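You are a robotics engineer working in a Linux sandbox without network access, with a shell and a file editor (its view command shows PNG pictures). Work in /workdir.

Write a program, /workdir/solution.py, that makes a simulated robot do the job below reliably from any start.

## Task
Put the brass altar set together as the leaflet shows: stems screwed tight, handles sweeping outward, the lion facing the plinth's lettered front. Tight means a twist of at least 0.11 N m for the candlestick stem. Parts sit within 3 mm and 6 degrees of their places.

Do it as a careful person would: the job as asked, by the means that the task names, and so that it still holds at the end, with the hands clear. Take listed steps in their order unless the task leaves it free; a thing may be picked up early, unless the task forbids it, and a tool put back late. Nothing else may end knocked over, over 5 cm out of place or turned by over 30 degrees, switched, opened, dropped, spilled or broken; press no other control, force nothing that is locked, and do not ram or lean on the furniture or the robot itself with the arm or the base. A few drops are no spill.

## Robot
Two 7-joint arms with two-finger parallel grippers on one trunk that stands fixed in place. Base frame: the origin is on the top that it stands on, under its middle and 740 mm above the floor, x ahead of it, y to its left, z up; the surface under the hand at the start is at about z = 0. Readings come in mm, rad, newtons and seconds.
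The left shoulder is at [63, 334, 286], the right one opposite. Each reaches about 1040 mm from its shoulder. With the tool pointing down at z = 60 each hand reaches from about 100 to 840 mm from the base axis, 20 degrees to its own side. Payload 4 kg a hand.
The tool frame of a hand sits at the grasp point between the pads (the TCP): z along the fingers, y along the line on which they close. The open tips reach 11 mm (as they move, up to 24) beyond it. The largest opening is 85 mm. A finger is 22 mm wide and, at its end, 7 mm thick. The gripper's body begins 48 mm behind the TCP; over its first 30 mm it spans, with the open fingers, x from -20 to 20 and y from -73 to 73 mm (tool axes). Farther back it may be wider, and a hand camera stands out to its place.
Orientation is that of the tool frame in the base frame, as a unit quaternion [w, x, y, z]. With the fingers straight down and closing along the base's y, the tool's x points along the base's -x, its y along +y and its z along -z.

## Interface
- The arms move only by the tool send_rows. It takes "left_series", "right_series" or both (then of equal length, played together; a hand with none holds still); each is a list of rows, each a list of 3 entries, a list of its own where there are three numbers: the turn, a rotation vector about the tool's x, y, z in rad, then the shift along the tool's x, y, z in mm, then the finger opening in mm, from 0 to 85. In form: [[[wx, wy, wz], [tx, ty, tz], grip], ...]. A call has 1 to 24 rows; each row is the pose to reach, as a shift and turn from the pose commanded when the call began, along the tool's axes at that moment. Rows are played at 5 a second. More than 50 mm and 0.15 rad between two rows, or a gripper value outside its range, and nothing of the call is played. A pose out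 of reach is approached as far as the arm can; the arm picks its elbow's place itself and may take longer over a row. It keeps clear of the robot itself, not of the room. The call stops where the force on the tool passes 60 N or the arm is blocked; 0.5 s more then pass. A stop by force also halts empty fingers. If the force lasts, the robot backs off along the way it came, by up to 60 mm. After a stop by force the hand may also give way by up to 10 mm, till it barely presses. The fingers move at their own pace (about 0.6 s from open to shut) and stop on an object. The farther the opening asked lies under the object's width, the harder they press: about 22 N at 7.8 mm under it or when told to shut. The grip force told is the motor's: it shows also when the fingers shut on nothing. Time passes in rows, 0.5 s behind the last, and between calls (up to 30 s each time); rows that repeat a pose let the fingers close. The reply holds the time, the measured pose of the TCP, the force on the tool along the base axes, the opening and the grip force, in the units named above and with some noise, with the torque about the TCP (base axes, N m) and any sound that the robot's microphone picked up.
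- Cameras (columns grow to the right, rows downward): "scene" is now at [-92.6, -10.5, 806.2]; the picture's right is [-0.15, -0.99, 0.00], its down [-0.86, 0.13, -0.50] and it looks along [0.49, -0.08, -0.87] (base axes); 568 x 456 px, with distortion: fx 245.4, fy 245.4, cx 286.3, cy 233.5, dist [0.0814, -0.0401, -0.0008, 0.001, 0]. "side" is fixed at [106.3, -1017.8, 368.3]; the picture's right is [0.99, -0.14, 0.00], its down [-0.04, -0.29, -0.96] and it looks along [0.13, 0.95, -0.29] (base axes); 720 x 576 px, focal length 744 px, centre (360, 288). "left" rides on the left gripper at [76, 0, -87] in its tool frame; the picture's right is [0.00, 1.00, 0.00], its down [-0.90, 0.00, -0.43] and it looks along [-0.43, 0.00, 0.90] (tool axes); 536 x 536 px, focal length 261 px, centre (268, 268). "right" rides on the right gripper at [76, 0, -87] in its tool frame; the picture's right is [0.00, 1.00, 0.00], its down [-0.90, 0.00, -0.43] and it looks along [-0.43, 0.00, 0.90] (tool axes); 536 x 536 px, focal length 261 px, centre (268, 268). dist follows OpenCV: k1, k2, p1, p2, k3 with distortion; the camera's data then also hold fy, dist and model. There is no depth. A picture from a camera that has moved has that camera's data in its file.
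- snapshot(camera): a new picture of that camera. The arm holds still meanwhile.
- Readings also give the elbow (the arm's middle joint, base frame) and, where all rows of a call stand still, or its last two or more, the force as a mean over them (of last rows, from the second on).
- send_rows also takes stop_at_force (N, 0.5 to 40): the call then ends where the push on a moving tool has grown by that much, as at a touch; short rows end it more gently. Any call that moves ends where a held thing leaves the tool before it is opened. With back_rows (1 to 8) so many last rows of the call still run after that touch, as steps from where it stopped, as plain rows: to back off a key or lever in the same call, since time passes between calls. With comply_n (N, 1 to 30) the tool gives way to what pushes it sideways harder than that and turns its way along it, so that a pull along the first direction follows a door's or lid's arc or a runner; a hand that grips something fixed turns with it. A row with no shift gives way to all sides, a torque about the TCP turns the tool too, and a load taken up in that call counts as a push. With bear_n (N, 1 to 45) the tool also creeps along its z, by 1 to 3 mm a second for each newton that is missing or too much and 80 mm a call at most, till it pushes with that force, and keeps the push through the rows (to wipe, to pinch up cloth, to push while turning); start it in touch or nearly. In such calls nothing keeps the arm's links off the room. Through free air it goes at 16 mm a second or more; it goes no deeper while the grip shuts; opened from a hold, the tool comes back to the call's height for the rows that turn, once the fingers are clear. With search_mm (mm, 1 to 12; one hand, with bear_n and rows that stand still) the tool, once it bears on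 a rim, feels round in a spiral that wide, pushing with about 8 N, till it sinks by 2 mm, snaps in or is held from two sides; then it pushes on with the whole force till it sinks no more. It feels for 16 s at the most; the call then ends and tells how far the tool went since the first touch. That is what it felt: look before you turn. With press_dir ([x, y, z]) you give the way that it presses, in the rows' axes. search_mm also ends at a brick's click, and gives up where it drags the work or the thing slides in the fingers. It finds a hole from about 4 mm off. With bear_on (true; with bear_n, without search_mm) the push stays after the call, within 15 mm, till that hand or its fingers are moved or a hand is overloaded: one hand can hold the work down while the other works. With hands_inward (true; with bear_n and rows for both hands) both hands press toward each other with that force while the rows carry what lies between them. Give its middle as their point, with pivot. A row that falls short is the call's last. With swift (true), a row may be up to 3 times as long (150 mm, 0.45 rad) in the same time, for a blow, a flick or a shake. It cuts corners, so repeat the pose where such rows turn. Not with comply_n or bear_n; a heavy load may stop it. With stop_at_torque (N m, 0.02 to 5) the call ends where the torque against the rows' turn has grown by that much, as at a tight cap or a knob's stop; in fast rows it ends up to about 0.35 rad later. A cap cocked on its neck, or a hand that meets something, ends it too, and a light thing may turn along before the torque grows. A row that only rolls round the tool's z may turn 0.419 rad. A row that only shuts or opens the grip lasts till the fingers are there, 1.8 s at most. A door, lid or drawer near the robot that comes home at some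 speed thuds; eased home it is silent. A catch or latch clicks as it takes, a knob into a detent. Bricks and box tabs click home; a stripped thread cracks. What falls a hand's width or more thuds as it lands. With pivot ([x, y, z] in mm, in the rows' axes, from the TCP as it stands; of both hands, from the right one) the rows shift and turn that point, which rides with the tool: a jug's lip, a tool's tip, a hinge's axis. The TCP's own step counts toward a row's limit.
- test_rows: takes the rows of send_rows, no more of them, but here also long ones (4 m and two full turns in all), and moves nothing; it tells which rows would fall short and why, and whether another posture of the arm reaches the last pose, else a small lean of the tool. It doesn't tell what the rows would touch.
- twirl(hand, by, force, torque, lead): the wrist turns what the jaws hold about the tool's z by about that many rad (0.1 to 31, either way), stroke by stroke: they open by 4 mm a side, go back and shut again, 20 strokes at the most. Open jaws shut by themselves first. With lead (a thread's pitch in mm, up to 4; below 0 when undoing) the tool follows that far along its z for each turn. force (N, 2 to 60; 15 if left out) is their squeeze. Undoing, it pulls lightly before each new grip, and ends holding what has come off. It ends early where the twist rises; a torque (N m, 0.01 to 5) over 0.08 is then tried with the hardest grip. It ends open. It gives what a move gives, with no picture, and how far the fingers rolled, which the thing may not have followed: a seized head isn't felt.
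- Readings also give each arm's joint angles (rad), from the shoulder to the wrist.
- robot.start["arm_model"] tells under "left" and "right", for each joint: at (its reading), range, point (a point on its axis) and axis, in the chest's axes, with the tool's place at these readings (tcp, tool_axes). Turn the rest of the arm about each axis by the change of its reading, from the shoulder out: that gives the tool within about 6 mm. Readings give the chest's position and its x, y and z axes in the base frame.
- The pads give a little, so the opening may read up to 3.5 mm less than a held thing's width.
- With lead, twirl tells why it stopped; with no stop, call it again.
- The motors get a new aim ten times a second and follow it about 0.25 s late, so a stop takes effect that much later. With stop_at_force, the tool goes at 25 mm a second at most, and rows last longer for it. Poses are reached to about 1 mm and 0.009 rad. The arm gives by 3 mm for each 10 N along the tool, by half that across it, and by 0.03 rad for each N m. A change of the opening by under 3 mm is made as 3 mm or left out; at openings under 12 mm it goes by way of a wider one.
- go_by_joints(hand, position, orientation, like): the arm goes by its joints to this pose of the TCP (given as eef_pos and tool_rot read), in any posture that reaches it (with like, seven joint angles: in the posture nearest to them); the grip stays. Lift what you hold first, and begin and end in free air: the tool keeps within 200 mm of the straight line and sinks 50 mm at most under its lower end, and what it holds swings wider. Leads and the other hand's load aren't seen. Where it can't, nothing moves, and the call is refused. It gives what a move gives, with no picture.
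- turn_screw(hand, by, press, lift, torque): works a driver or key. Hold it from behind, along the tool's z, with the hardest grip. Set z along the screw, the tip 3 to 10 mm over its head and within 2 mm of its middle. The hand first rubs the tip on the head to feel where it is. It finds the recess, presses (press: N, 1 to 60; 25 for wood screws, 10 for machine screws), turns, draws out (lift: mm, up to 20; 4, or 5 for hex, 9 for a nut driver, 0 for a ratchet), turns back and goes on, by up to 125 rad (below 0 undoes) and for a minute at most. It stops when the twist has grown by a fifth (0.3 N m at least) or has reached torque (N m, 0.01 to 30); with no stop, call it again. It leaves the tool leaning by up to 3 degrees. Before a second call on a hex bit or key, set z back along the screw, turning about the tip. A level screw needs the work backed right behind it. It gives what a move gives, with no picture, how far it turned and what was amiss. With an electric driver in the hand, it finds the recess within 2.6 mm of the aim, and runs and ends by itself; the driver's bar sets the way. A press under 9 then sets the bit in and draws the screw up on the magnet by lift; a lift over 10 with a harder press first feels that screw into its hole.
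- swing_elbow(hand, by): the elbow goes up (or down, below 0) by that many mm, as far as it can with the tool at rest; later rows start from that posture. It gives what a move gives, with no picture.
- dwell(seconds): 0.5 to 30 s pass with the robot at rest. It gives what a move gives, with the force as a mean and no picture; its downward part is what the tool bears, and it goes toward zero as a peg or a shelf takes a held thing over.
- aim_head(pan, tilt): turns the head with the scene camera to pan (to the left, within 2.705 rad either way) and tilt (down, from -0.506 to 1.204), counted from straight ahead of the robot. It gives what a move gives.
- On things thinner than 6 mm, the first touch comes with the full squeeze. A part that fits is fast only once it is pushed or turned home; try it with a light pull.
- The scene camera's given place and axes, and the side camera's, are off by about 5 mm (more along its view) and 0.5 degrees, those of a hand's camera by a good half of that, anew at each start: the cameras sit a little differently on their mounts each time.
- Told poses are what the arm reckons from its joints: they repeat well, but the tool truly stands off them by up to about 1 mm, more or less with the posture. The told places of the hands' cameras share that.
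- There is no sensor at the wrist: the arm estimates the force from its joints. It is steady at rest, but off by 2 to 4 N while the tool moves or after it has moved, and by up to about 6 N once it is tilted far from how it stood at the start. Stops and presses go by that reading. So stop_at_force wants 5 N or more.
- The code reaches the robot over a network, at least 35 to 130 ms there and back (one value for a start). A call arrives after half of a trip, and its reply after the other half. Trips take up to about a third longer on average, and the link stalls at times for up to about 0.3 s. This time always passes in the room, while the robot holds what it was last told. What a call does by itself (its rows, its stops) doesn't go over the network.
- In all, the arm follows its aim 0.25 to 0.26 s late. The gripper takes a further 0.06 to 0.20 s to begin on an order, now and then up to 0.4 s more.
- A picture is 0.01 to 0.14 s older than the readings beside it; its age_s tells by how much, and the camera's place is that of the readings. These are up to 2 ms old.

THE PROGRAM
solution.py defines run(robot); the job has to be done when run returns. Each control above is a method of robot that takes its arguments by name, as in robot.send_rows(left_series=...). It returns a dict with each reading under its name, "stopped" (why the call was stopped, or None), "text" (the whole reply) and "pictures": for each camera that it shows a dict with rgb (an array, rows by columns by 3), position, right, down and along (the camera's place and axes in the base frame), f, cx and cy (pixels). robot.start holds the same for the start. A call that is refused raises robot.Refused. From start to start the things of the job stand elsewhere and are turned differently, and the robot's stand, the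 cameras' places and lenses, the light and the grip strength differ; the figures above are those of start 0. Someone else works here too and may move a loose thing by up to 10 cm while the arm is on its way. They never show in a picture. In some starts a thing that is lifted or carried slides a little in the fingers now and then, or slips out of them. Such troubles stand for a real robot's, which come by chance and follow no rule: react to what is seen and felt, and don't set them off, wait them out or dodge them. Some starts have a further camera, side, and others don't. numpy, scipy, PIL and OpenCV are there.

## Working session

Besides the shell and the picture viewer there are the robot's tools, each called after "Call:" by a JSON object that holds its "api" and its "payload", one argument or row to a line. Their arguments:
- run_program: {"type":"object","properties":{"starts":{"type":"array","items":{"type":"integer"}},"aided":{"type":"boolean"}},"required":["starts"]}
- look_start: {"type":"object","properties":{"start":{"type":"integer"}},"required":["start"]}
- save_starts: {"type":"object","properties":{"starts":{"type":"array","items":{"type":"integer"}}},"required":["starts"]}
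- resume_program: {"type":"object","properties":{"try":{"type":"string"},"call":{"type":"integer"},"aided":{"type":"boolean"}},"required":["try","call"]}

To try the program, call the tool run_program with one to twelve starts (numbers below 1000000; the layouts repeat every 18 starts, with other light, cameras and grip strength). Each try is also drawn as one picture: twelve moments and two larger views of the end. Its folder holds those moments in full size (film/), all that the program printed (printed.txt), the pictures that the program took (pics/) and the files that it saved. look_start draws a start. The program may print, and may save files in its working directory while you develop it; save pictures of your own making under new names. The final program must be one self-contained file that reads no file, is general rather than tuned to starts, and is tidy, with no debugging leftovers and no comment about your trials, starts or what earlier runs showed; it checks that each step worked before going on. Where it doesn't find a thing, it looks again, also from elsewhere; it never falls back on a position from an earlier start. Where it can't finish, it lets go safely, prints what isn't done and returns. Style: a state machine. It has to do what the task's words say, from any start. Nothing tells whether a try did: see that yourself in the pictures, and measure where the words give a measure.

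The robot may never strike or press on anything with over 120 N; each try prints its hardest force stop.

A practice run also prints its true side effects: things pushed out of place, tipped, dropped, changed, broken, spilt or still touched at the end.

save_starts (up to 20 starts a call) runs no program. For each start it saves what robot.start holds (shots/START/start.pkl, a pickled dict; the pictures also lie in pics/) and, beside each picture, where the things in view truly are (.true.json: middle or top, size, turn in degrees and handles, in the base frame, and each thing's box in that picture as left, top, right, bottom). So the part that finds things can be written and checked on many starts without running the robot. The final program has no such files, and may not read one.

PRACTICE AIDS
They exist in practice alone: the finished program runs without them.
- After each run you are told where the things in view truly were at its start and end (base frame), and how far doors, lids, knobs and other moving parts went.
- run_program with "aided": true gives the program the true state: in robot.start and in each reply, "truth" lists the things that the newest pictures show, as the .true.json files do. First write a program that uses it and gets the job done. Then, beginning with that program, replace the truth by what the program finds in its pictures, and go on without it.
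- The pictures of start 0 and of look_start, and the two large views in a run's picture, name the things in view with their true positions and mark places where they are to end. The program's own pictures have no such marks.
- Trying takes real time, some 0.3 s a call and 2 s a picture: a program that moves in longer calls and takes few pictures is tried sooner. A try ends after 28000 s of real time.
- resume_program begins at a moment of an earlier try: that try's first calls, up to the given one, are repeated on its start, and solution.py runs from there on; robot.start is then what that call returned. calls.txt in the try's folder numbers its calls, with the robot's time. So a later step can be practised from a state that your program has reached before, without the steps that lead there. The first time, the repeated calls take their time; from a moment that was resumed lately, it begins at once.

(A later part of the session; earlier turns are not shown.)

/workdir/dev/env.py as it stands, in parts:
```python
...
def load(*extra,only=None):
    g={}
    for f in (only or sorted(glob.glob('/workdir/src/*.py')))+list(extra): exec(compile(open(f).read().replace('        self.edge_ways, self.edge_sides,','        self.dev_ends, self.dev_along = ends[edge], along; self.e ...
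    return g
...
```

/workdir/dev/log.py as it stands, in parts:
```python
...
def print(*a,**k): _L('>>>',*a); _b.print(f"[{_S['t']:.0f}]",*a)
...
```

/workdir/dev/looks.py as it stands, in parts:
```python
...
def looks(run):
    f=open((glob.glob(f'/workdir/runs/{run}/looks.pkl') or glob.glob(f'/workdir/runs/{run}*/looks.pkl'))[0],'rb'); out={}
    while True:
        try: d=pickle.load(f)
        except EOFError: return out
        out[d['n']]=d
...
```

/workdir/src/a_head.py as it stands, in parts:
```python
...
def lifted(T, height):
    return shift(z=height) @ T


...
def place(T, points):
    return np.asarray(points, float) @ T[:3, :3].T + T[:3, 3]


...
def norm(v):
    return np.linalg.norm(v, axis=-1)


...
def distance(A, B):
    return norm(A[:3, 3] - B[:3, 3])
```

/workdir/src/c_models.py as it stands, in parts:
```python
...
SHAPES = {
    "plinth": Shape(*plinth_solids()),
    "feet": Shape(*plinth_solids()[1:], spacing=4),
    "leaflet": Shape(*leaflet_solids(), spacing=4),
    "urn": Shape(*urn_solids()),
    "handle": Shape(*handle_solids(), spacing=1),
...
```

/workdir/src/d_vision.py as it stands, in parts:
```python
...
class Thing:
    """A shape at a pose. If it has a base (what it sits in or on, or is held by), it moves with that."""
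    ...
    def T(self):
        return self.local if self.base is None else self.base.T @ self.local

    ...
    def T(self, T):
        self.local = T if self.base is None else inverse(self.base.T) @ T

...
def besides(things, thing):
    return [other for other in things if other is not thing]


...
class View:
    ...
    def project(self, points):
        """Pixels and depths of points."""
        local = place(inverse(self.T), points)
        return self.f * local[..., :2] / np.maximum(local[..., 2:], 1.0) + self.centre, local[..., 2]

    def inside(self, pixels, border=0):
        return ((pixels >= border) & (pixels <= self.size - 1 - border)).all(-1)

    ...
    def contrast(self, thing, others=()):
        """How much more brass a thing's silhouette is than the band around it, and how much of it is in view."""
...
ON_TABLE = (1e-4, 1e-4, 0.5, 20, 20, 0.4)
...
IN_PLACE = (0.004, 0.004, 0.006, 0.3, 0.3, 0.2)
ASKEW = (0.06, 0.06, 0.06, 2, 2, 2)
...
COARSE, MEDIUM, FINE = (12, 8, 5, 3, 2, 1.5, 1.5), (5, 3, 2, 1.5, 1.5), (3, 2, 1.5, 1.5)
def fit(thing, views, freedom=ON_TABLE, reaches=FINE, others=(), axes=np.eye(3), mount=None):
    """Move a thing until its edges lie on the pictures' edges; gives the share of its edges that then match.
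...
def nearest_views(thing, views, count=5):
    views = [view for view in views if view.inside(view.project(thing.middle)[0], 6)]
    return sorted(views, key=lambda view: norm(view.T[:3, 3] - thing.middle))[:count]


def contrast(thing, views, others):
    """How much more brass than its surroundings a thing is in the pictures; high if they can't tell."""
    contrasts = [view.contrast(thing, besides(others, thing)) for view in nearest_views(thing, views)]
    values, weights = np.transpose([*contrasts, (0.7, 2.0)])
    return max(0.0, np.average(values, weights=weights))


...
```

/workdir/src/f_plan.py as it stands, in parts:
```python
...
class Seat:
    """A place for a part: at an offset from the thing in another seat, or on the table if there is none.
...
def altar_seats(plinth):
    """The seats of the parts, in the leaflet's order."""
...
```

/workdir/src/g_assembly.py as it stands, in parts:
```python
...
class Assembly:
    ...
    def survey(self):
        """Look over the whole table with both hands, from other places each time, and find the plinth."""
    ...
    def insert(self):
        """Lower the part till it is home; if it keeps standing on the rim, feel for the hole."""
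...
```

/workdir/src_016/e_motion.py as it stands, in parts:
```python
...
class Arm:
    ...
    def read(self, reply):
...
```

```bash
cd /workdir && cat dev/log.py dev/looks.py dev/t_plan.py dev/world.py dev/drop.py dev/build.sh dev/guard.py dev/env.py
```

```text
_CALLS,_SECS=1200,4200
import pickle as _pk, sys as _sys, builtins as _b, time as _tm
np.set_printoptions(suppress=True,precision=2,linewidth=200)
_NAMES={'altar plinth':'plinth','brass urn':'urn','lion lid':'lid','drip pan':'pan','candle socket':'socket','candlestick stem':'stem','handle stand':'stand','urn handle':'handle'}
_S=dict(n=0,asm=None,truth=[],t=0)
def _L(*a): _b.print(*a,file=open('log.txt','a'))
def print(*a,**k): _L('>>>',*a); _b.print(f"[{_S['t']:.0f}]",*a)
def _caller():
    f=_sys._getframe(2)
    while f and f.f_code.co_name not in _STATES: f=f.f_back
    return f.f_code.co_name if f else '?'
_STATES='survey calibrate examine identify choose approach grasp carry align insert screw set_down release check recover put_back let_go inspect finish'.split()
def _wrap(cls,name,after=None,before=None):
    f=getattr(cls,name)
    @functools.wraps(f)
    def w(*a,**k):
        b=before(*a,**k) if before else None
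        r=f(*a,**k)
        if after: after(r,b,*a,**k)
        return r
    setattr(cls,name,w)
def _wrapf(name,after=None,before=None):
    f=globals()[name]
    def w(*a,**k):
        b=before(*a,**k) if before else None
        r=f(*a,**k)
        if after: after(r,b,*a,**k)
        return r
    globals()[name]=w
def _d(A,B):
    d=inverse(A)@B; R=A[:3,:3]
    return f'{R@d[:3,3]} {np.degrees(R@turn_of(d)).round(1)}'
def _true(th):
    c=[t for t in _S['truth'] if _NAMES.get(t['name'])==th.kind]
    if not c: return ''
    t=min(c,key=lambda t:norm(th.middle-t['centre']))
    return f" | true{(np.array(t['centre'])-th.middle).round(1)} yaw {t['yaw']} ({np.degrees(yaw_of(th.T)):.0f}) tilt {t['tilt']} ({np.degrees(lean_of(th.T)):.0f})"
def _st(name):
    def before(self,*a):
        _S['asm']=self; j=self.job
        _L(f"== {name} t={_S['t']:.0f} call={self.robot._n} cpu={_tm.process_time():.0f}"+(f" {j.part.kind} {j.arm.name} lean {np.pi-lean_of(j.pick):.2f} cost {j.grasp.cost:.1f} at {j.part.middle.round()} tilt {np.degrees(lean_of(j.part.T)):.0f} -> {'seat' if j.seats[0].under else 'table'}" if name=='approach' else ''))
    _wrap(Assembly,name,before=before)
for _n in _STATES: _st(_n)
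def _read(r,b,self,reply):
    _S['t']=reply['time']; _S['reply']=reply
    if reply.get('stopped') or self.short: _L('   stop:',reply['stopped'],self.short,'F',self.force,'z %.1f'%self.T[2,3])
    for k in reply:
        if 'sound' in k or 'heard' in k: _L('   ',k,reply[k])
_wrap(Arm,'read',after=_read)
_V0=View.__init__
def _vinit(self,picture,*a,**k): _V0(self,picture,*a,**k); self.picture=picture
View.__init__=_vinit
class _Snap:
    def __init__(s,r): s.r=r
    def __getattr__(s,k): return getattr(s.r,k)
    def snapshot(s,**k):
        r=s.r.snapshot(**k); _S['truth']=r.get('truth',[]); return r
_A0=Arm.__init__
def _ainit(self,robot,name): _A0(self,_Snap(robot),name)
Arm.__init__=_ainit
def _look(view,b,arm):
    a=_S['asm']; j=a.job; _S['n']+=1; view.number=_S['n']
    th=a.things
    ok,png=cv2.imencode('.png',np.ascontiguousarray(view.picture['rgb'][...,:3]))
    _pk.dump(dict(n=_S['n'],state=_caller(),arm=arm.name,pic={k:v for k,v in view.picture.items() if k!='rgb'},png=png,mount=arm.mount.copy(),tool=arm.T,width=arm.width,truth=_S['truth'],
        things=[(t.kind,t.T,th.index(t.base) if t.base in th else None) for t in th],part=j and (j.part.kind,j.part.T,th.index(j.part) if j.part in th else None),load=j.part.local if j and j.held else None),open('looks.pkl','ab'))
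_wrap(Arm,'look',after=_look)
def _loc(r,b,self,thing,views,*a): _L(f'   #{views[-1].number} locate {thing.kind} {r:.2f} moved {_d(b,thing.T)}{_true(thing)}')
_wrap(Assembly,'locate',after=_loc,before=lambda self,thing,*a:thing.T)
def _ml(r,b,part,contact,view,others):
    _L(f'   #{view.number} load {r:.2f} w {part.base.width} moved {_d(b,part.T)}{_true(part)}')
    if distance(b,part.T)>1.5: _b.print(f"[{_S['t']:.0f}] ({part.kind} slid {distance(b,part.T):.0f})")
_wrapf('detect_load',after=_ml,before=lambda part,*a:part.T)
def _cal(r,b,self): _L('   mounts',[(a.mount[:3,3].round(1),np.degrees(turn_of(a.mount)).round(2)) for a in self.arms],'leaflets',[l.T[:2,3] for l in self.leaflets],_true(self.plinth.part))
_wrap(Assembly,'calibrate',after=_cal)
_wrap(Assembly,'identify',after=lambda r,b,self:_L('   views',[v.number for v in self.views],'found',[(t.kind,t.middle.round().tolist(),round(np.degrees(lean_of(t.T)))) for t in self.loose]))
def _ins(r,b,self):
    j=self.job; _L('   off home',_d(j.over(-j.seat.depth),j.arm.T),'F',j.arm.force,'->',r.__name__)
_wrap(Assembly,'insert',after=_ins)
def _play(r,b,self,poses,*a,**k):
    if 'search_mm' in k: _L('   SEARCH',_S['reply']['text'][:400]); _b.print(f"[{_S['t']:.0f}] (search {_S['asm'].job.part.kind})")
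_wrap(Arm,'play',after=_play)
_wrap(Arm,'twirl',after=lambda r,b,self,*a:_L('   twirl',r,'w',self.width,'z',self.T[2,3]))
_wrap(Seat,'holds',after=lambda r,b,self,part:_L('   holds',self.kind,r,_d(self.T,part.T),_true(part)))
def _seated(r,b,seat,views,others):
    _L(f'   #{views[-1].number} seated {seat.kind}',r is not None,'home share %.2f'%fit(Thing(seat.kind,seat.T),views,IN_PLACE,FINE,others))
_wrapf('detect_seated',after=_seated)
from dev.world import *
def looks(run):
    f=open((glob.glob(f'/workdir/runs/{run}/looks.pkl') or glob.glob(f'/workdir/runs/{run}*/looks.pkl'))[0],'rb'); out={}
    while True:
        try: d=pickle.load(f)
        except EOFError: return out
        out[d['n']]=d
def mk(d,mount=None):
    pic=dict(d['pic'],rgb=cv2.imdecode(d['png'],1))
    v=View(pic,d['mount'].copy() if mount is None else mount,hand_screens(d['tool'],d['width']))
    th=[Thing(k,T) for k,T,b in d['things']]
    for t,(k,T,b) in zip(th,d['things']): t.put(T,None if b is None else th[b])
    part=None
    if d['part']:
        k,T,i=d['part']; part=th[i] if i is not None else Thing(k,T if d['load'] is None else d['tool']@d['load'])
    return v,th,part
if __name__=='__main__':
    # usage: run n1 n2 ... [-p pad] ; shows the part of the job with neighbours, as predicted before the fit
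    a=sys.argv[1:]; pad=40; box=400; raw='-r' in a
    if raw: a.remove('-r')
    if '-p' in a: i=a.index('-p'); pad=int(a[i+1]); del a[i:i+2]
    if '-b' in a: i=a.index('-b'); box=int(a[i+1]); del a[i:i+2]
    L=looks(a[0]); ims=[]
    for n in map(int,a[1:]):
        v,th,part=mk(L[n])
        if part is None: lo,hi=np.array([0,0]),v.size
        else:
            pts=v.project(place(part.T,part.shape.points))[0]; lo=np.clip(pts.min(0)-pad,0,v.size-8).astype(int); hi=np.clip(pts.max(0)+pad,lo+8,v.size).astype(int)
        s=box/max(hi-lo); im=cv2.resize(np.clip(v.colour[lo[1]:hi[1],lo[0]:hi[0],::-1]*215,0,255).astype('u1'),None,fx=s,fy=s,interpolation=cv2.INTER_CUBIC)
        al=[t for t in th if t.kind!='leaflet']+([part] if part and part not in th else [])
        for t in ([] if raw else al):
            idx=v.edges(t,[o for o in al if o is not t],gap=3)
            if len(idx)==0: continue
            P,m,_,w,_=v.match(t,idx,1.5)
            for u,mm,ww in zip(v.project(P)[0],m,w): cv2.circle(im,tuple(((u-lo+0.5)*s-0.5).round().astype(int)),1,(0,255,0) if abs(mm)<0.8 and ww>0.3 else (255,0,255),-1)
        cv2.putText(im,f"{n} {L[n]['state']}",(3,14),0,0.5,(255,0,0),1); ims.append(im)
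    tile(ims,'v/a.png',1640)
from dev.world import *
def make(s):
    things=true_things(s); A=Assembly(Fake(s))
    A.plinth.part=[t for t in things if t.kind=='plinth'][0]
    A.leaflets=[t for t in things if t.kind=='leaflet']; A.stand=([t for t in things if t.kind=='stand']+[None])[0]
    A.loose=[t for t in things if t.kind in HOLDS]
    return A
def simulate(A,most=22,until=None):
    line=[]
    for _ in range(most):
        if not A.open_seats or (until and until()): break
        t0=time.time()
        try: st=A.choose()
        except Setback as e: line.append(f'!!{e}'); break
        if st!=A.approach: line.append('!!'+st.__name__); break
        job=A.job; P=job.pick; cl=A.cloud(job.arm,job.part); c0=effort(job.arm,P)+tightness(job.arm,job.grasp,P,cl,90)
        S=P@shift(z=-90); w0=next(routes(job.arm,job.arm.before(S[1,3],job.arm.angles(S)[0][6]),S,Gripper(job.grasp.width+SPARE),A.cloud(job.arm),(20,12)),None)
        if not w0: line.append('!!NOAPPROACH')
        job.arm.T=P; A.loose.remove(job.part); job.part.put(job.part.T,job.arm)
        if not job.choose_seat(A.cloud(job.arm)): line.append('!!noseat'); break
        T=job.seat.T@job.turn; E=job.over(-job.seat.depth); c1=effort(job.arm,E)+tightness(job.arm,job.grasp,E,cl,40,job.seat.threaded)
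        w1=next(routes(job.arm,lifted(P,25),job.over(40),Gripper(job.grasp.width,job.part),A.cloud(job.arm),(35,22,12)),None)
        line.append(f"{job.part.kind[:3]}{'' if job.seat.under else '>T%d'%np.degrees(lean_of(T))} {job.arm.name[0]} l{np.pi-lean_of(P):.1f} c{c0:.1f}/{c1:.1f}"+(f' d{job.grasp.cost:.1f}' if job.grasp.cost else '')+('' if w1 else ' !!NOWAY')+(f' {time.time()-t0:.0f}s' if time.time()-t0>4 else ''))
        if job.seat.under: job.seat.part=Thing(job.part.kind,job.seat.T,job.seat.under.part)
        else:
            l=np.degrees(lean_of(T)); k=job.part.kind
            if (k=='lid' and l<30) or (k=='pan' and l<70): T=pose(place(T,job.part.shape.middle)*[1,1,0])@resting(k,pose(turn=swing(T[:3,2],UP))@T)
            job.part.put(T); A.loose.append(job.part)
    else: line.append('!!ENDLESS')
    return line
if __name__=='__main__':
    t0=time.time(); print({k:len(grasps(k)) for k in HOLDS},time.time()-t0)
    for s in map(int,sys.argv[1:]):
        t0=time.time(); line=simulate(make(s)); print(s,'%.0fs'%(time.time()-t0),'; '.join(line),flush=True)
import sys,time,glob,pickle,json
sys.path.insert(0,'/workdir')
from dev.env import *
g=load(); globals().update({k:v for k,v in g.items() if not k.startswith('__')})
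np.set_printoptions(suppress=True,precision=2,linewidth=200)
NAMES={'altar plinth':'plinth','brass urn':'urn','lion lid':'lid','drip pan':'pan','candle socket':'socket','candlestick stem':'stem','handle stand':'stand','urn handle':'handle','gift box leaflet':'leaflet','altar set leaflet':'leaflet','xylophone leaflet':'leaflet'}
def true_things(s):
    d=pickle.load(open(sorted(glob.glob(f'/workdir/runs/009_start{s}/survey.pkl')+glob.glob(f'/workdir/runs/01[0-2]_start{s}/survey.pkl'))[-1],'rb')) if s!=14 else dict(truth=sum((json.load(open(f))['things'] for f in glob.glob('/workdir/shots/14/pics/*.true.json')),[]))
    out=[]
    for t in d['truth']:
        k=NAMES.get(t['name'])
        if not k: continue
        yaw=np.radians(t['yaw'])
        if t['tilt']>45: T=pose([*t['centre'][:2],0],(0,0,yaw))@FALLEN['stem'][0]
        else:
            m=SHAPES[k].middle*[1,1,0]*(k!='leaflet')
            T=pose([*t['centre'][:2],20 if k=='handle' else 0],(0,0,yaw))@pose(-m)
        th=Thing(k,T)
        if not any(o.kind==k and distance(o.T,T)<20 for o in out): out.append(th)
    return out

# dev only: let each kind of part fall once, somewhere on its way
_CALLS,_SECS=2200,6000
_dropped=set(); _carry=Assembly.carry
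def carry(self):
    job=self.job; arm=job.arm; kind=job.part.kind
    rng=np.random.default_rng(int(abs(self.plinth.part.T[1,3])*10)+len(_dropped))
    if kind in _dropped or kind not in _DROP or job.seat.under is None: return _carry(self)
    _dropped.add(kind); job.seat.tried=True
    path=next(routes(arm,arm.aim,job.over(HOVERS[0]),Gripper(arm.width,job.part),self.cloud(arm),(35,22,12)))
    poses=subdivide([arm.aim,*path],32,0.13); k=max(1,int(len(poses)*rng.uniform(0.1,0.95)))
    arm.follow(poses[:k]); arm.set_fingers(arm.width+12)
    raise Setback(f'FORCED DROP {kind} at {job.part.middle.round()} bottom {job.part.bottom:.0f}')
Assembly.carry=carry
_DROP=('urn','handle','lid','stem','pan','socket')
#!/bin/bash
# usage: dev/build.sh [dev files...]  -> solution.py (with watchdog when dev files are given)
cd /workdir
cat src/*.py "$@" > solution.py
if [ $# -gt 0 ]; then cat dev/guard.py >> solution.py; fi
python3 -c "import ast;ast.parse(open('solution.py').read())" && wc -l solution.py

import time as _time
class _Stop(BaseException): pass
class _Guard:
    def __init__(s,r,calls,secs): s._r=r; s._n=0; s._t=_time.time(); s._calls=calls; s._secs=secs; s.start=r.start; s.Refused=r.Refused
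    def __getattr__(s,k):
        f=getattr(s._r,k)
        def call(*a,**kw):
            s._n+=1
            if s._n>s._calls or _time.time()-s._t>s._secs: raise _Stop(f'WATCHDOG after {s._n} calls')
            return f(*a,**kw)
        return call
_run=run
def run(robot):
    import signal,threading
    g=_Guard(robot,_CALLS,_SECS)
    def alarm(*a): raise _Stop('WATCHDOG alarm')
    try: signal.signal(signal.SIGALRM,alarm); signal.alarm(_SECS+60)
    except Exception as e: print('no alarm',e)
    try: _run(g)
    except _Stop as e: print(e)
    try: signal.alarm(0)
    except Exception: pass
    print('real time',round(_time.time()-g._t),'cpu',round(_time.process_time()),'calls',g._n)
import glob,pickle,json,os,sys
def load(*extra,only=None):
    g={}
    for f in (only or sorted(glob.glob('/workdir/src/*.py')))+list(extra): exec(compile(open(f).read().replace('        self.edge_ways, self.edge_sides,','        self.dev_ends, self.dev_along = ends[edge], along; self.edge_ways, self.edge_sides,'),f,'exec'),g)
    return g
def overlay(g,view,things,s=4,pad=12,others=(),reach=1.5,box=None):
    np=g['np'];cv2=g['cv2']
    pts=np.vstack([view.project(g['place'](t.T,t.shape.points))[0] for t in things])
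    lo=np.clip(pts.min(0)-pad,0,view.size-8).astype(int); hi=np.clip(pts.max(0)+pad,lo+8,view.size).astype(int)
    if box: s=min(s,box/max(hi-lo))
    im=np.clip(view.colour[lo[1]:hi[1],lo[0]:hi[0],::-1]*215,0,255).astype('u1')
    im=cv2.resize(im,None,fx=s,fy=s,interpolation=cv2.INTER_CUBIC)
    for t in things:
        idx=view.edges(t,[o for o in list(others)+list(things) if o is not t],gap=1.5)
        if len(idx)==0: continue
        P,m,_,w,_=view.match(t,idx,reach)
        for u,mm,ww in zip(view.project(P)[0],m,w):
            c=(0,255,0) if abs(mm)<0.8 and ww>0.3 else (255,0,255)
            cv2.circle(im,tuple(((u-lo+0.5)*s-0.5).round().astype(int)),1 if s>2.5 else 0,c,-1)
    return im
def tile(ims,out,width=1600):
    import numpy as np,cv2
    rows=[[]];w=0
    for i in ims:
        if w+i.shape[1]>width and rows[-1]: rows.append([]);w=0
        rows[-1].append(i);w+=i.shape[1]
    R=[]
    for r in rows:
        H=max(i.shape[0] for i in r); a=np.hstack([cv2.copyMakeBorder(i,0,H-i.shape[0],0,0,0) for i in r]); R.append(a)
    W=max(a.shape[1] for a in R)
    cv2.imwrite(out,np.vstack([cv2.copyMakeBorder(a,0,0,0,W-a.shape[1],0) for a in R]))
class Fake:
    class Refused(Exception): pass
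    def __init__(s,start=0): s.start=pickle.load(open(f'/workdir/shots/{start}/start.pkl','rb'))
```

```bash
cd /workdir && python3 -m dev.stats 016 | head -60; ls runs; grep -n "seated" runs/017_start12/log.txt | head -40; grep -n "seated" runs/017_start16/log.txt | head -20
```

```text
align locate pan n 12 median 0.91 lowest 0.88(016:1#106) 0.89(016:1#99) 0.89(016:9#102)
align locate plinth n 18 median 0.75 lowest 0.57(016:1#75) 0.59(016:9#78) 0.62(016:1#74)
align locate stem n 12 median 0.85 lowest 0.71(016:9#86) 0.75(016:1#83) 0.75(016:9#85)
align locate urn n 20 median 0.77 lowest 0.55(016:1#51) 0.58(016:1#50) 0.60(016:1#33)
any load handle n 25 median 0.81 lowest 0.74(016:9#35) 0.74(016:9#36) 0.76(016:15#35)
any load lid n 9 median 0.71 lowest 0.69(016:1#51) 0.70(016:9#44) 0.70(016:9#45)
any load pan n 18 median 0.83 lowest 0.75(016:1#81) 0.76(016:15#80) 0.80(016:1#82)
any load socket n 18 median 0.78 lowest 0.73(016:9#110) 0.74(016:9#108) 0.75(016:9#109)
any load stem n 24 median 0.82 lowest 0.70(016:9#76) 0.74(016:9#78) 0.75(016:1#65)
any load urn n 9 median 0.82 lowest 0.80(016:9#18) 0.81(016:1#24) 0.81(016:15#18)
approach locate handle n 18 median 0.64 lowest 0.42(016:9#23) 0.46(016:1#29) 0.52(016:9#31)
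approach locate lid n 9 median 0.83 lowest 0.78(016:15#45) 0.82(016:1#48) 0.82(016:9#43)
approach locate pan n 18 median 0.92 lowest 0.80(016:9#81) 0.81(016:1#78) 0.85(016:1#79)
approach locate socket n 18 median 0.85 lowest 0.77(016:9#105) 0.79(016:1#94) 0.79(016:15#85)
approach locate stem n 27 median 0.83 lowest 0.73(016:1#70) 0.73(016:9#73) 0.74(016:9#75)
approach locate urn n 12 median 0.88 lowest 0.85(016:9#17) 0.86(016:15#17) 0.86(016:9#16)
check locate pan n 6 median 0.93 lowest 0.89(016:1#101) 0.92(016:9#112) 0.93(016:15#98)
check locate plinth n 9 median 0.71 lowest 0.63(016:9#80) 0.68(016:1#77) 0.70(016:15#58)
check locate stem n 6 median 0.82 lowest 0.66(016:9#88) 0.77(016:15#74) 0.78(016:1#85)
check locate urn n 9 median 0.74 lowest 0.56(016:1#53) 0.56(016:9#48) 0.67(016:15#50)
check seated handle n 6 median 0.58 lowest 0.47(016:9#30T) 0.51(016:1#37T) 0.54(016:1#45T)
check seated lid n 3 median 0.67 lowest 0.66(016:9#48T) 0.67(016:1#53T) 0.82(016:15#50T)
check seated pan n 6 median 0.92 lowest 0.80(016:9#88T) 0.84(016:15#74T) 0.90(016:1#85T)
check seated socket n 6 median 0.88 lowest 0.80(016:9#112T) 0.83(016:9#104T) 0.87(016:1#109T)
check seated stem n 6 median 0.81 lowest 0.68(016:15#66T) 0.73(016:9#80T) 0.75(016:1#77T)
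check seated urn n 3 median 0.79 lowest 0.78(016:9#22T) 0.79(016:1#28T) 0.83(016:15#22T)
inspect locate plinth n 3 median 0.75 lowest 0.73(016:15#101) 0.75(016:9#115) 0.78(016:1#112)
inspect seated handle n 6 median 0.71 lowest 0.49(016:15#101T) 0.55(016:9#115T) 0.67(016:1#112T)
inspect seated lid n 3 median 0.77 lowest 0.71(016:9#115T) 0.77(016:1#112T) 0.77(016:15#101T)
inspect seated pan n 6 median 0.90 lowest 0.87(016:1#112T) 0.90(016:15#101T) 0.90(016:15#101T)
inspect seated socket n 6 median 0.85 lowest 0.75(016:9#115T) 0.78(016:9#115T) 0.84(016:15#101T)
inspect seated stem n 6 median 0.90 lowest 0.87(016:1#112T) 0.87(016:9#115T) 0.90(016:1#112T)
inspect seated urn n 3 median 0.75 lowest 0.72(016:15#101T) 0.75(016:9#115T) 0.76(016:1#112T)
holds check handle n 6 max off 1.9 ang 2.6 false 0
holds check lid n 3 max off 0.6 ang 0.1 false 0
holds check pan n 6 max off 0.9 ang 0.1 false 0
holds check socket n 6 max off 0.4 ang 0.1 false 0
holds check stem n 6 max off 1.9 ang 0.2 false 0
holds check urn n 3 max off 0.5 ang 0.3 false 0
holds inspect handle n 6 max off 2.4 ang 1.6 false 0
holds inspect lid n 3 max off 1.0 ang 0.2 false 0
holds inspect pan n 6 max off 0.5 ang 0.1 false 0
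holds inspect socket n 6 max off 0.7 ang 0.1 false 0
holds inspect stem n 6 max off 0.4 ang 0.1 false 0
holds inspect urn n 3 max off 0.5 ang 0.3 false 0
off home urn n 3 xy max 0.5 z [0.8 0.9 1.1]
off home handle n 7 xy max 5.0 z [-1.4 -0.5 27.1]
off home lid n 3 xy max 0.5 z [-0.7 -0.1  0.5]
off home stem n 6 xy max 0.8 z [3.7 4.4 4.5]
off home pan n 6 xy max 0.7 z [-0.1  0.5  1.1]
off home socket n 6 xy max 1.0 z [-0.8  0.   0.8]
002_start9
003_start9
004_start2
005_start9
006_start9
007_start8
008_start8
009_start0
009_start1
009_start10
009_start11
009_start2
009_start3
009_start4
009_start5
009_start6
009_start7
009_start8
009_start9
010_start12
010_start13
010_start15
010_start16
010_start17
011_start14
012_start14
013_start2
014_start15
014_start2
015_start1
015_start15
015_start2
016_start1
016_start15
016_start9
017_start0
017_start12
017_start16
017_start3
017_start6
017_start8
18:   #21 seated urn False home share 0.29
24:   #29 seated urn False home share 0.25
40:   #37 seated urn False home share 0.28
61:   #45 seated urn True home share 0.82
76:   #52 seated handle False home share 0.11
97:   #60 seated handle True home share 0.75
106:   #64 seated handle False home share 0.00
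112:   #70 seated handle True home share 0.21
129:   #77 seated lid True home share 0.44
144:   #84 seated stem False home share 0.27
160:   #92 seated stem False home share 0.00
185:   #100 seated stem True home share 0.83
225:   #116 seated stem True home share 0.81
240:   #123 seated pan False home share 0.22
261:   #131 seated pan True home share 0.93
277:   #139 seated pan False home share 0.21
293:   #147 seated pan False home share 0.24
309:   #155 seated pan False home share 0.22
325:   #163 seated pan False home share 0.22
341:   #171 seated pan False home share 0.21
357:   #179 seated pan False home share 0.00
373:   #187 seated pan False home share 0.00
389:   #195 seated pan False home share 0.00
405:   #203 seated pan False home share 0.00
421:   #211 seated pan False home share 0.00
437:   #219 seated pan False home share 0.00
453:   #227 seated pan False home share 0.00
469:   #235 seated pan False home share 0.00
485:   #243 seated pan False home share 0.00
501:   #251 seated pan False home share 0.00
517:   #259 seated pan False home share 0.00
533:   #267 seated pan False home share 0.00
549:   #275 seated pan False home share 0.00
565:   #283 seated pan False home share 0.00
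581:   #291 seated pan False home share 0.00
597:   #299 seated pan False home share 0.00
613:   #307 seated pan False home share 0.00
629:   #315 seated pan False home share 0.00
645:   #323 seated pan False home share 0.00
661:   #331 seated pan False home share 0.00
18:   #21 seated urn True home share 0.28
41:   #29 seated urn True home share 0.81
54:   #36 seated handle True home share 0.23
77:   #44 seated handle True home share 0.85
```

```bash
cd /workdir && cat > dev/t_seated.py <<'EOF'
from dev.looks import *
import re
def groups(run):
    L=looks(run); out=[]; cur=[]
    for n in sorted(L):
        d=L[n]
        if cur and (d['state']!=L[cur[-1]]['state'] or (d['state']=='examine' and len(cur)==3)): out.append(cur); cur=[]
        cur.append(n)
    out.append(cur)
    return L,[g for g in out if L[g[0]]['state'] in('check','examine','inspect','survey')]
def cases(run):
    L,G=groups(run)
    for g in G:
        d=L[g[-1]]
        if not d['things']: continue
        views=[mk(L[n])[0] for n in g]; _,th,_=mk(d)
        truth=sum((L[n]['truth'] for n in g),[])
        pl=Seat('plinth'); pl.part=th[0]; seats=altar_seats(pl)
        th=[t for t in th if t.base is not None or t.kind in('plinth','leaflet','stand') or t.T[2,3]<10]
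        for s in seats:
            if s.under.part is None: continue
            c=[t for t in th if t.kind==s.kind and distance(t.T,s.T)<2 and t.base is not None]
            if c: s.part=c[0]
        if d['state']!='survey' and not any(v.inside(v.project(th[0].middle)[0],-100) for v in views): continue
        fit(th[0],views,ON_TABLE,COARSE,th)
        for s in seats:
            if s.under.part is None: continue
            mid=place(s.T,SHAPES[s.kind].middle)
            if not nearest_views(Thing(s.kind,s.T),views): continue
            present=any(NAMES.get(t['name'])==s.kind and norm(mid-t['centre'])<7 for t in truth)
            yield run,g,d['state'],s,views,besides(th,s.part),present
if __name__=='__main__':
    rows=[]
    for run in sys.argv[1:]:
        for run,g,state,s,views,others,present in cases(run):
            home=Thing(s.kind,s.T); sh=fit(home,views,IN_PLACE,FINE,others)
            tries=[Thing(s.kind,lifted(s.T,h*s.depth)) for h in (0,0.5,1)]
            shs=[fit(t,views,ASKEW,MEDIUM,others) for t in tries]; b=tries[np.argmax(shs)]
            cs=[v.contrast(home,others) for v in nearest_views(home,views)]
            rows.append((run,g[-1],state,s.kind,present,sh,max(shs),contrast(home,views,others),contrast(b,views,others),sum(w for _,w in cs)))
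    pickle.dump(rows,open('/tmp/seated_%s.pkl'%sys.argv[1],'wb'))
EOF
(timeout 560 python3 -m dev.t_seated 016_start1 016_start9 017_start16 017_start0 > /tmp/o1 2>&1 &) ; timeout 560 python3 -m dev.t_seated 016_start15 017_start12 > /tmp/o2 2>&1; sleep 5; cat /tmp/o1 /tmp/o2; ls /tmp/seated*
```

```text
/tmp/seated_016_start15.pkl
```

```bash
cd /workdir && sleep 100; ls /tmp/seated*; cat /tmp/o1; cat > /tmp/s.py <<'EOF'
import pickle,glob,numpy as np
np.set_printoptions(precision=2,suppress=True,linewidth=220)
rows=sum((pickle.load(open(f,'rb')) for f in glob.glob('/tmp/seated_*.pkl')),[])
for k in ('urn','handle','lid','stem','pan','socket'):
    for p in (True,False):
        r=[x for x in rows if x[3]==k and x[4]==p]
        if not r: continue
        a=np.array([x[5:] for x in r])
        q=lambda v:np.percentile(v,[0,5,25,50] if p else [50,75,95,100])
        print(k,p,len(r),'share',q(a[:,0]),'askew',q(a[:,1]),'contrast',q(a[:,2]),'prod',q(a[:,0]*a[:,2]))
EOF
python3 /tmp/s.py
```

```text
/tmp/seated_016_start1.pkl
/tmp/seated_016_start15.pkl
urn True 137 share [0.44 0.51 0.71 0.8 ] askew [0.49 0.66 0.75 0.83] contrast [0.54 0.65 0.79 0.81] prod [0.34 0.41 0.6  0.68]
urn False 30 share [0.57 0.77 0.84 0.85] askew [0.78 0.82 0.87 0.88] contrast [0.73 0.78 0.89 0.95] prod [0.4  0.64 0.7  0.72]
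handle True 156 share [0.   0.   0.69 0.8 ] askew [0.   0.   0.71 0.81] contrast [0.7 0.7 0.7 0.7] prod [0.   0.   0.56 0.61]
handle False 152 share [0.   0.05 0.28 0.88] askew [0.   0.3  0.59 0.89] contrast [0.7  0.7  0.7  0.96] prod [0.   0.01 0.14 0.82]
lid True 27 share [0.   0.56 0.67 0.73] askew [0.   0.63 0.72 0.74] contrast [0.68 0.71 0.79 0.82] prod [0.   0.4  0.54 0.6 ]
lid False 127 share [0.   0.26 0.41 0.63] askew [0.   0.38 0.6  0.73] contrast [0.7 0.7 0.7 0.7] prod [0.   0.11 0.27 0.44]
stem True 91 share [0.   0.   0.45 0.71] askew [0.   0.   0.47 0.76] contrast [0.06 0.13 0.7  0.85] prod [0.   0.   0.03 0.55]
stem False 236 share [0.22 0.27 0.82 0.88] askew [0.24 0.31 0.85 0.96] contrast [0.2  0.7  0.88 0.95] prod [0.01 0.01 0.67 0.8 ]
pan True 49 share [0.   0.   0.   0.24] askew [0.   0.   0.   0.85] contrast [0.7 0.7 0.7 0.7] prod [0.   0.   0.   0.17]
pan False 79 share [0.   0.   0.24 0.93] askew [0.   0.   0.86 0.93] contrast [0.7  0.7  0.7  0.97] prod [0.   0.   0.15 0.9 ]
socket True 13 share [0.74 0.77 0.82 0.85] askew [0.81 0.82 0.84 0.86] contrast [0.7  0.7  0.7  0.73] prod [0.56 0.57 0.61 0.63]
socket False 37 share [0.   0.   0.06 0.21] askew [0.   0.   0.18 0.32] contrast [0.7 0.7 0.7 0.7] prod [0.   0.   0.01 0.04]
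```

```bash
cd /workdir && cat > /tmp/s.py <<'EOF'
import pickle,glob,numpy as np
rows=sum((pickle.load(open(f,'rb')) for f in glob.glob('/tmp/seated_*.pkl')),[])
for k in ('handle','lid'):
    for p in (True,False):
        r=[x for x in rows if x[3]==k and x[4]==p and x[5]+x[6]>0]
        r.sort(key=lambda x:x[5]*(1 if p else -1))
        print(k,p,len(r))
        for x in r[:9]: print('   ',x[0],x[1],x[2],' '.join('%.2f'%v for v in x[5:]))
EOF
python3 /tmp/s.py; sed -n 100,130p runs/017_start12/log.txt | cut -c1-220
```

```text
handle True 129
    017_start12 108 examine 0.33 0.33 0.70 0.70 0.00
    016_start9 72 examine 0.55 0.56 0.70 0.70 0.00
    017_start12 116 check 0.57 0.78 0.95 0.95 20.92
    016_start1 53 check 0.57 0.75 0.94 0.94 30.99
    016_start9 48 check 0.61 0.63 0.93 0.94 32.81
    017_start12 70 survey 0.61 0.80 0.84 0.84 1.89
    016_start15 90 check 0.62 0.87 0.95 0.96 23.72
    016_start1 77 check 0.64 0.74 0.93 0.93 23.15
    016_start1 45 check 0.67 0.77 0.87 0.95 62.42
handle False 49
    017_start12 131 check 0.88 0.89 0.94 0.94 16.26
    017_start12 123 examine 0.82 0.86 0.96 0.94 31.21
    017_start12 139 examine 0.78 0.77 0.70 0.70 0.00
    017_start12 155 examine 0.78 0.72 0.70 0.70 0.00
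    017_start12 77 examine 0.50 0.51 0.19 0.19 10.50
    017_start12 92 examine 0.32 0.50 0.70 0.70 0.00
    017_start0 95 survey 0.31 0.35 0.06 0.07 21.87
    017_start12 123 examine 0.29 0.35 0.04 0.05 34.01
    017_start12 131 check 0.28 0.36 0.05 0.05 28.24
lid True 26
    016_start9 72 examine 0.55 0.79 0.68 0.70 0.62
    016_start9 80 check 0.60 0.62 0.92 0.91 18.92
    016_start9 56 examine 0.63 0.63 0.74 0.74 0.39
    016_start9 88 check 0.63 0.68 0.76 0.78 11.72
    016_start1 53 check 0.66 0.72 0.79 0.82 4.29
    016_start1 85 check 0.67 0.73 0.80 0.79 12.04
    016_start1 77 check 0.67 0.68 0.86 0.86 18.21
    016_start9 48 check 0.68 0.72 0.79 0.81 4.41
    016_start9 64 check 0.70 0.74 0.77 0.80 3.45
lid False 73
    017_start12 251 examine 0.63 0.52 0.70 0.70 0.00
    017_start12 339 examine 0.53 0.63 0.70 0.70 0.00
    017_start12 211 examine 0.48 0.36 0.70 0.70 0.00
    017_start12 84 examine 0.46 0.54 0.51 0.60 0.73
    017_start12 70 survey 0.43 0.50 0.67 0.62 0.10
    017_start12 77 examine 0.42 0.47 0.26 0.24 8.06
    017_start12 155 examine 0.42 0.54 0.68 0.69 0.08
    017_start12 371 examine 0.41 0.48 0.70 0.70 0.00
    017_start12 323 examine 0.39 0.48 0.70 0.70 0.00
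== approach t=429 call=219 cpu=51 handle right lean 0.03 cost 2.3 at [ 114. -664.    6.] tilt 91 -> table
   #61 locate handle -0.03 moved [-0.85 -0.11 -0.02] [ 0.2 -0.1 -1. ] | true[343.8 199.6   2.7] yaw -28.0 (2) tilt 95 (90)
>>> approach: the handle is not where it was
== recover t=442 call=226 cpu=51
== examine t=446 call=228 cpu=51
== identify t=463 call=239 cpu=51
   #64 seated handle False home share 0.00
   views [62, 63, 64] found [('pan', [206.0, -241.0, 5.0], 0), ('lid', [261.0, -400.0, 32.0], 0), ('pan', [460.0, -113.0, 5.0], 0), ('stem', [371.0, 57.0, 12.0], 91), ('stem', [300.0, -595.0, 45.0], 0), ('socket', [108.0
== choose t=463 call=239 cpu=51
>>> no handle found; looking again
== survey t=463 call=239 cpu=51
== identify t=498 call=256 cpu=52
   #70 seated handle True home share 0.21
   holds handle True [-1.63  0.98 -1.42] [0.1 2.2 1. ]  | true[   1.4 -112.6    2.9] yaw -90.0 (91) tilt 0 (2)
   views [65, 66, 67, 68, 69, 70] found [('pan', [206.0, -241.0, 5.0], 0), ('lid', [261.0, -400.0, 32.0], 0), ('pan', [460.0, -113.0, 5.0], 0), ('stem', [371.0, 57.0, 12.0], 91), ('stem', [300.0, -595.0, 45.0], 0), ('soc
== choose t=498 call=256 cpu=53
== approach t=498 call=256 cpu=54 lid left lean 0.26 cost 0.0 at [ 261. -400.   32.] tilt 0 -> seat
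   #71 locate lid 0.87 moved [ 0.01 -0.   -0.16] [-0.  0. -0.] | true[0.4 0.  0.5] yaw 171.0 (171) tilt 0 (0)
   #72 locate lid 0.86 moved [ 0.07  0.   -0.12] [-0.  0.  0.] | true[0.3 0.  0.6] yaw 171.0 (171) tilt 0 (0)
   #73 locate lid 0.82 moved [-0.11 -0.06 -0.03] [ 0.  -0.   0.1] | true[0.4 0.1 0.6] yaw 171.0 (171) tilt 0 (0)
== grasp t=527 call=267 cpu=55
   #74 load 0.74 w 16.8 moved [-0.03 -0.34 -0.07] [-0.4 -0.1 -0.2] | true[ 0.1 -0.3  0.3] yaw 171.0 (171) tilt 0 (0)
    heard thud
>>> carry: FORCED DROP lid at [ 265. -377.  230.] bottom 198
== recover t=536 call=272 cpu=55
== examine t=542 call=275 cpu=55
   stop: None True F [-0.4  1.  -0.8] z 325.9
   #77 locate plinth 0.68 moved [0.   0.14 0.73] [-0.   0.  -0.1] | true[0.3 0.9 1.2] yaw -90.0 (-90) tilt 0 (0)
== identify t=569 call=287 cpu=56
   #77 seated lid True home share 0.44
   holds lid True [-0.21 -0.17 -0.03] [-0.  0.  0.]  | true[-162.5 -325.  -122.9] yaw -6.0 (-90) tilt 108 (0)
```

```bash
cd /workdir && python3 -m dev.looks 016_start9 23 29 30 31 -p 60 -b 400
```

```text
(no output)
```

View /workdir/v/a.png

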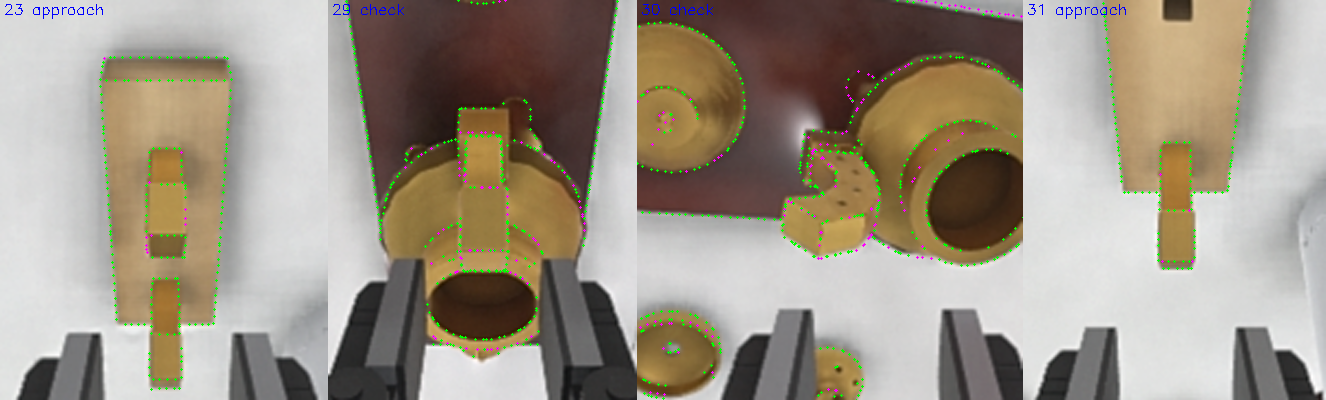

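```bash
cd /workdir && cat > /tmp/f.py <<'EOF'
from dev.world import *
import collections
R=collections.defaultdict(list)
im=np.full((700,1700,3),255,np.uint8)
def px(p): return (int(850-p[1]),int(700-(p[0]+0)*0.9))
for s in range(18):
    fs=glob.glob(f'/workdir/runs/009_start{s}/survey.pkl')+glob.glob(f'/workdir/runs/01[0-2]_start{s}/survey.pkl')
    tr=(pickle.load(open(sorted(fs)[-1],'rb'))['truth'] if s!=14 else [])+sum((json.load(open(f))['things'] for f in glob.glob(f'/workdir/shots/{s}/pics/*.true.json')),[])
    seen=[]
    for t in tr:
        if 'centre' not in t: continue
        if any(n==t['name'] and norm(np.array(c)-t['centre'])<5 for n,c in seen): continue
        seen.append((t['name'],t['centre']))
        R[t['name']].append((s,*t['centre'],*t.get('size',(0,0,0))))
for n,v in R.items():
    a=np.array(v); print(n,len(set(a[:,0])),'x',a[:,1].min(),a[:,1].max(),'y',a[:,2].min(),a[:,2].max(),'z',a[:,3].max(),'size',a[0,4:])
EOF
python3 - <<'EOF'
import sys; sys.path.insert(0,'/workdir'); exec(open('/tmp/f.py').read())
EOF
```

```text
altar plinth 18 x 292.0 381.0 y -198.0 213.0 z 31.0 size [300. 110.  61.]
brass urn 18 x 108.0 384.0 y -563.0 64.0 z 51.0 size [118.  84. 102.]
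urn handle 18 x 151.0 330.0 y -596.0 -1.0 z 45.0 size [34. 12. 72.]
lion lid 18 x 116.0 485.0 y -515.0 169.0 z 32.0 size [53. 53. 63.]
drip pan 18 x 114.0 484.0 y -248.0 664.0 z 7.0 size [54. 54. 13.]
candle socket 18 x 37.0 482.0 y -99.0 524.0 z 16.0 size [24. 24. 31.]
candlestick stem 18 x 108.0 414.0 y -596.0 476.0 z 45.0 size [28. 28. 90.]
gift box leaflet 18 x 501.0 551.0 y -580.0 -180.0 z 133.0 size [420. 193. 265.]
red gift box lid flap 18 x 480.0 530.0 y -200.0 200.0 z 2.0 size [0. 0. 0.]
red gift box lid 16 x 547.0 597.0 y -200.0 200.0 z 2.0 size [0. 0. 0.]
red gift box right lid wing 18 x 545.0 595.0 y -106.0 294.0 z 2.0 size [0. 0. 0.]
red gift box left lid wing 16 x 545.0 595.0 y -295.0 105.0 z 2.0 size [0. 0. 0.]
altar set leaflet 18 x 498.0 601.0 y 177.0 578.0 z 133.0 size [420. 193. 265.]
handle stand 18 x 167.0 320.0 y -566.0 -27.0 z 10.0 size [120.  45.  20.]
teal banded bamboo tube 14 x 285.0 335.0 y -829.0 -579.0 z 9.0 size [ 18. 146.  18.]
red gift box right back ear 3 x 670.0 670.0 y 7.0 207.0 z 2.0 size [0. 0. 0.]
pink banded bamboo tube 6 x 320.0 320.0 y -775.0 -675.0 z 9.0 size [ 18. 110.  18.]
orange banded bamboo tube 9 x 285.0 335.0 y -827.0 -627.0 z 9.0 size [ 18. 182.  18.]
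xylophone leaflet 8 x 509.0 559.0 y -870.0 -620.0 z 133.0 size [420. 193. 265.]
red gift box back wall 1 x 669.0 669.0 y 0.0 0.0 z 2.0 size [0. 0. 0.]
red banded bamboo tube 4 x 335.0 335.0 y -723.0 -723.0 z 9.0 size [ 18. 194.  18.]
baked mooncake 1 x 750.0 750.0 y 435.0 435.0 z 16.0 size [55. 55. 31.]
```

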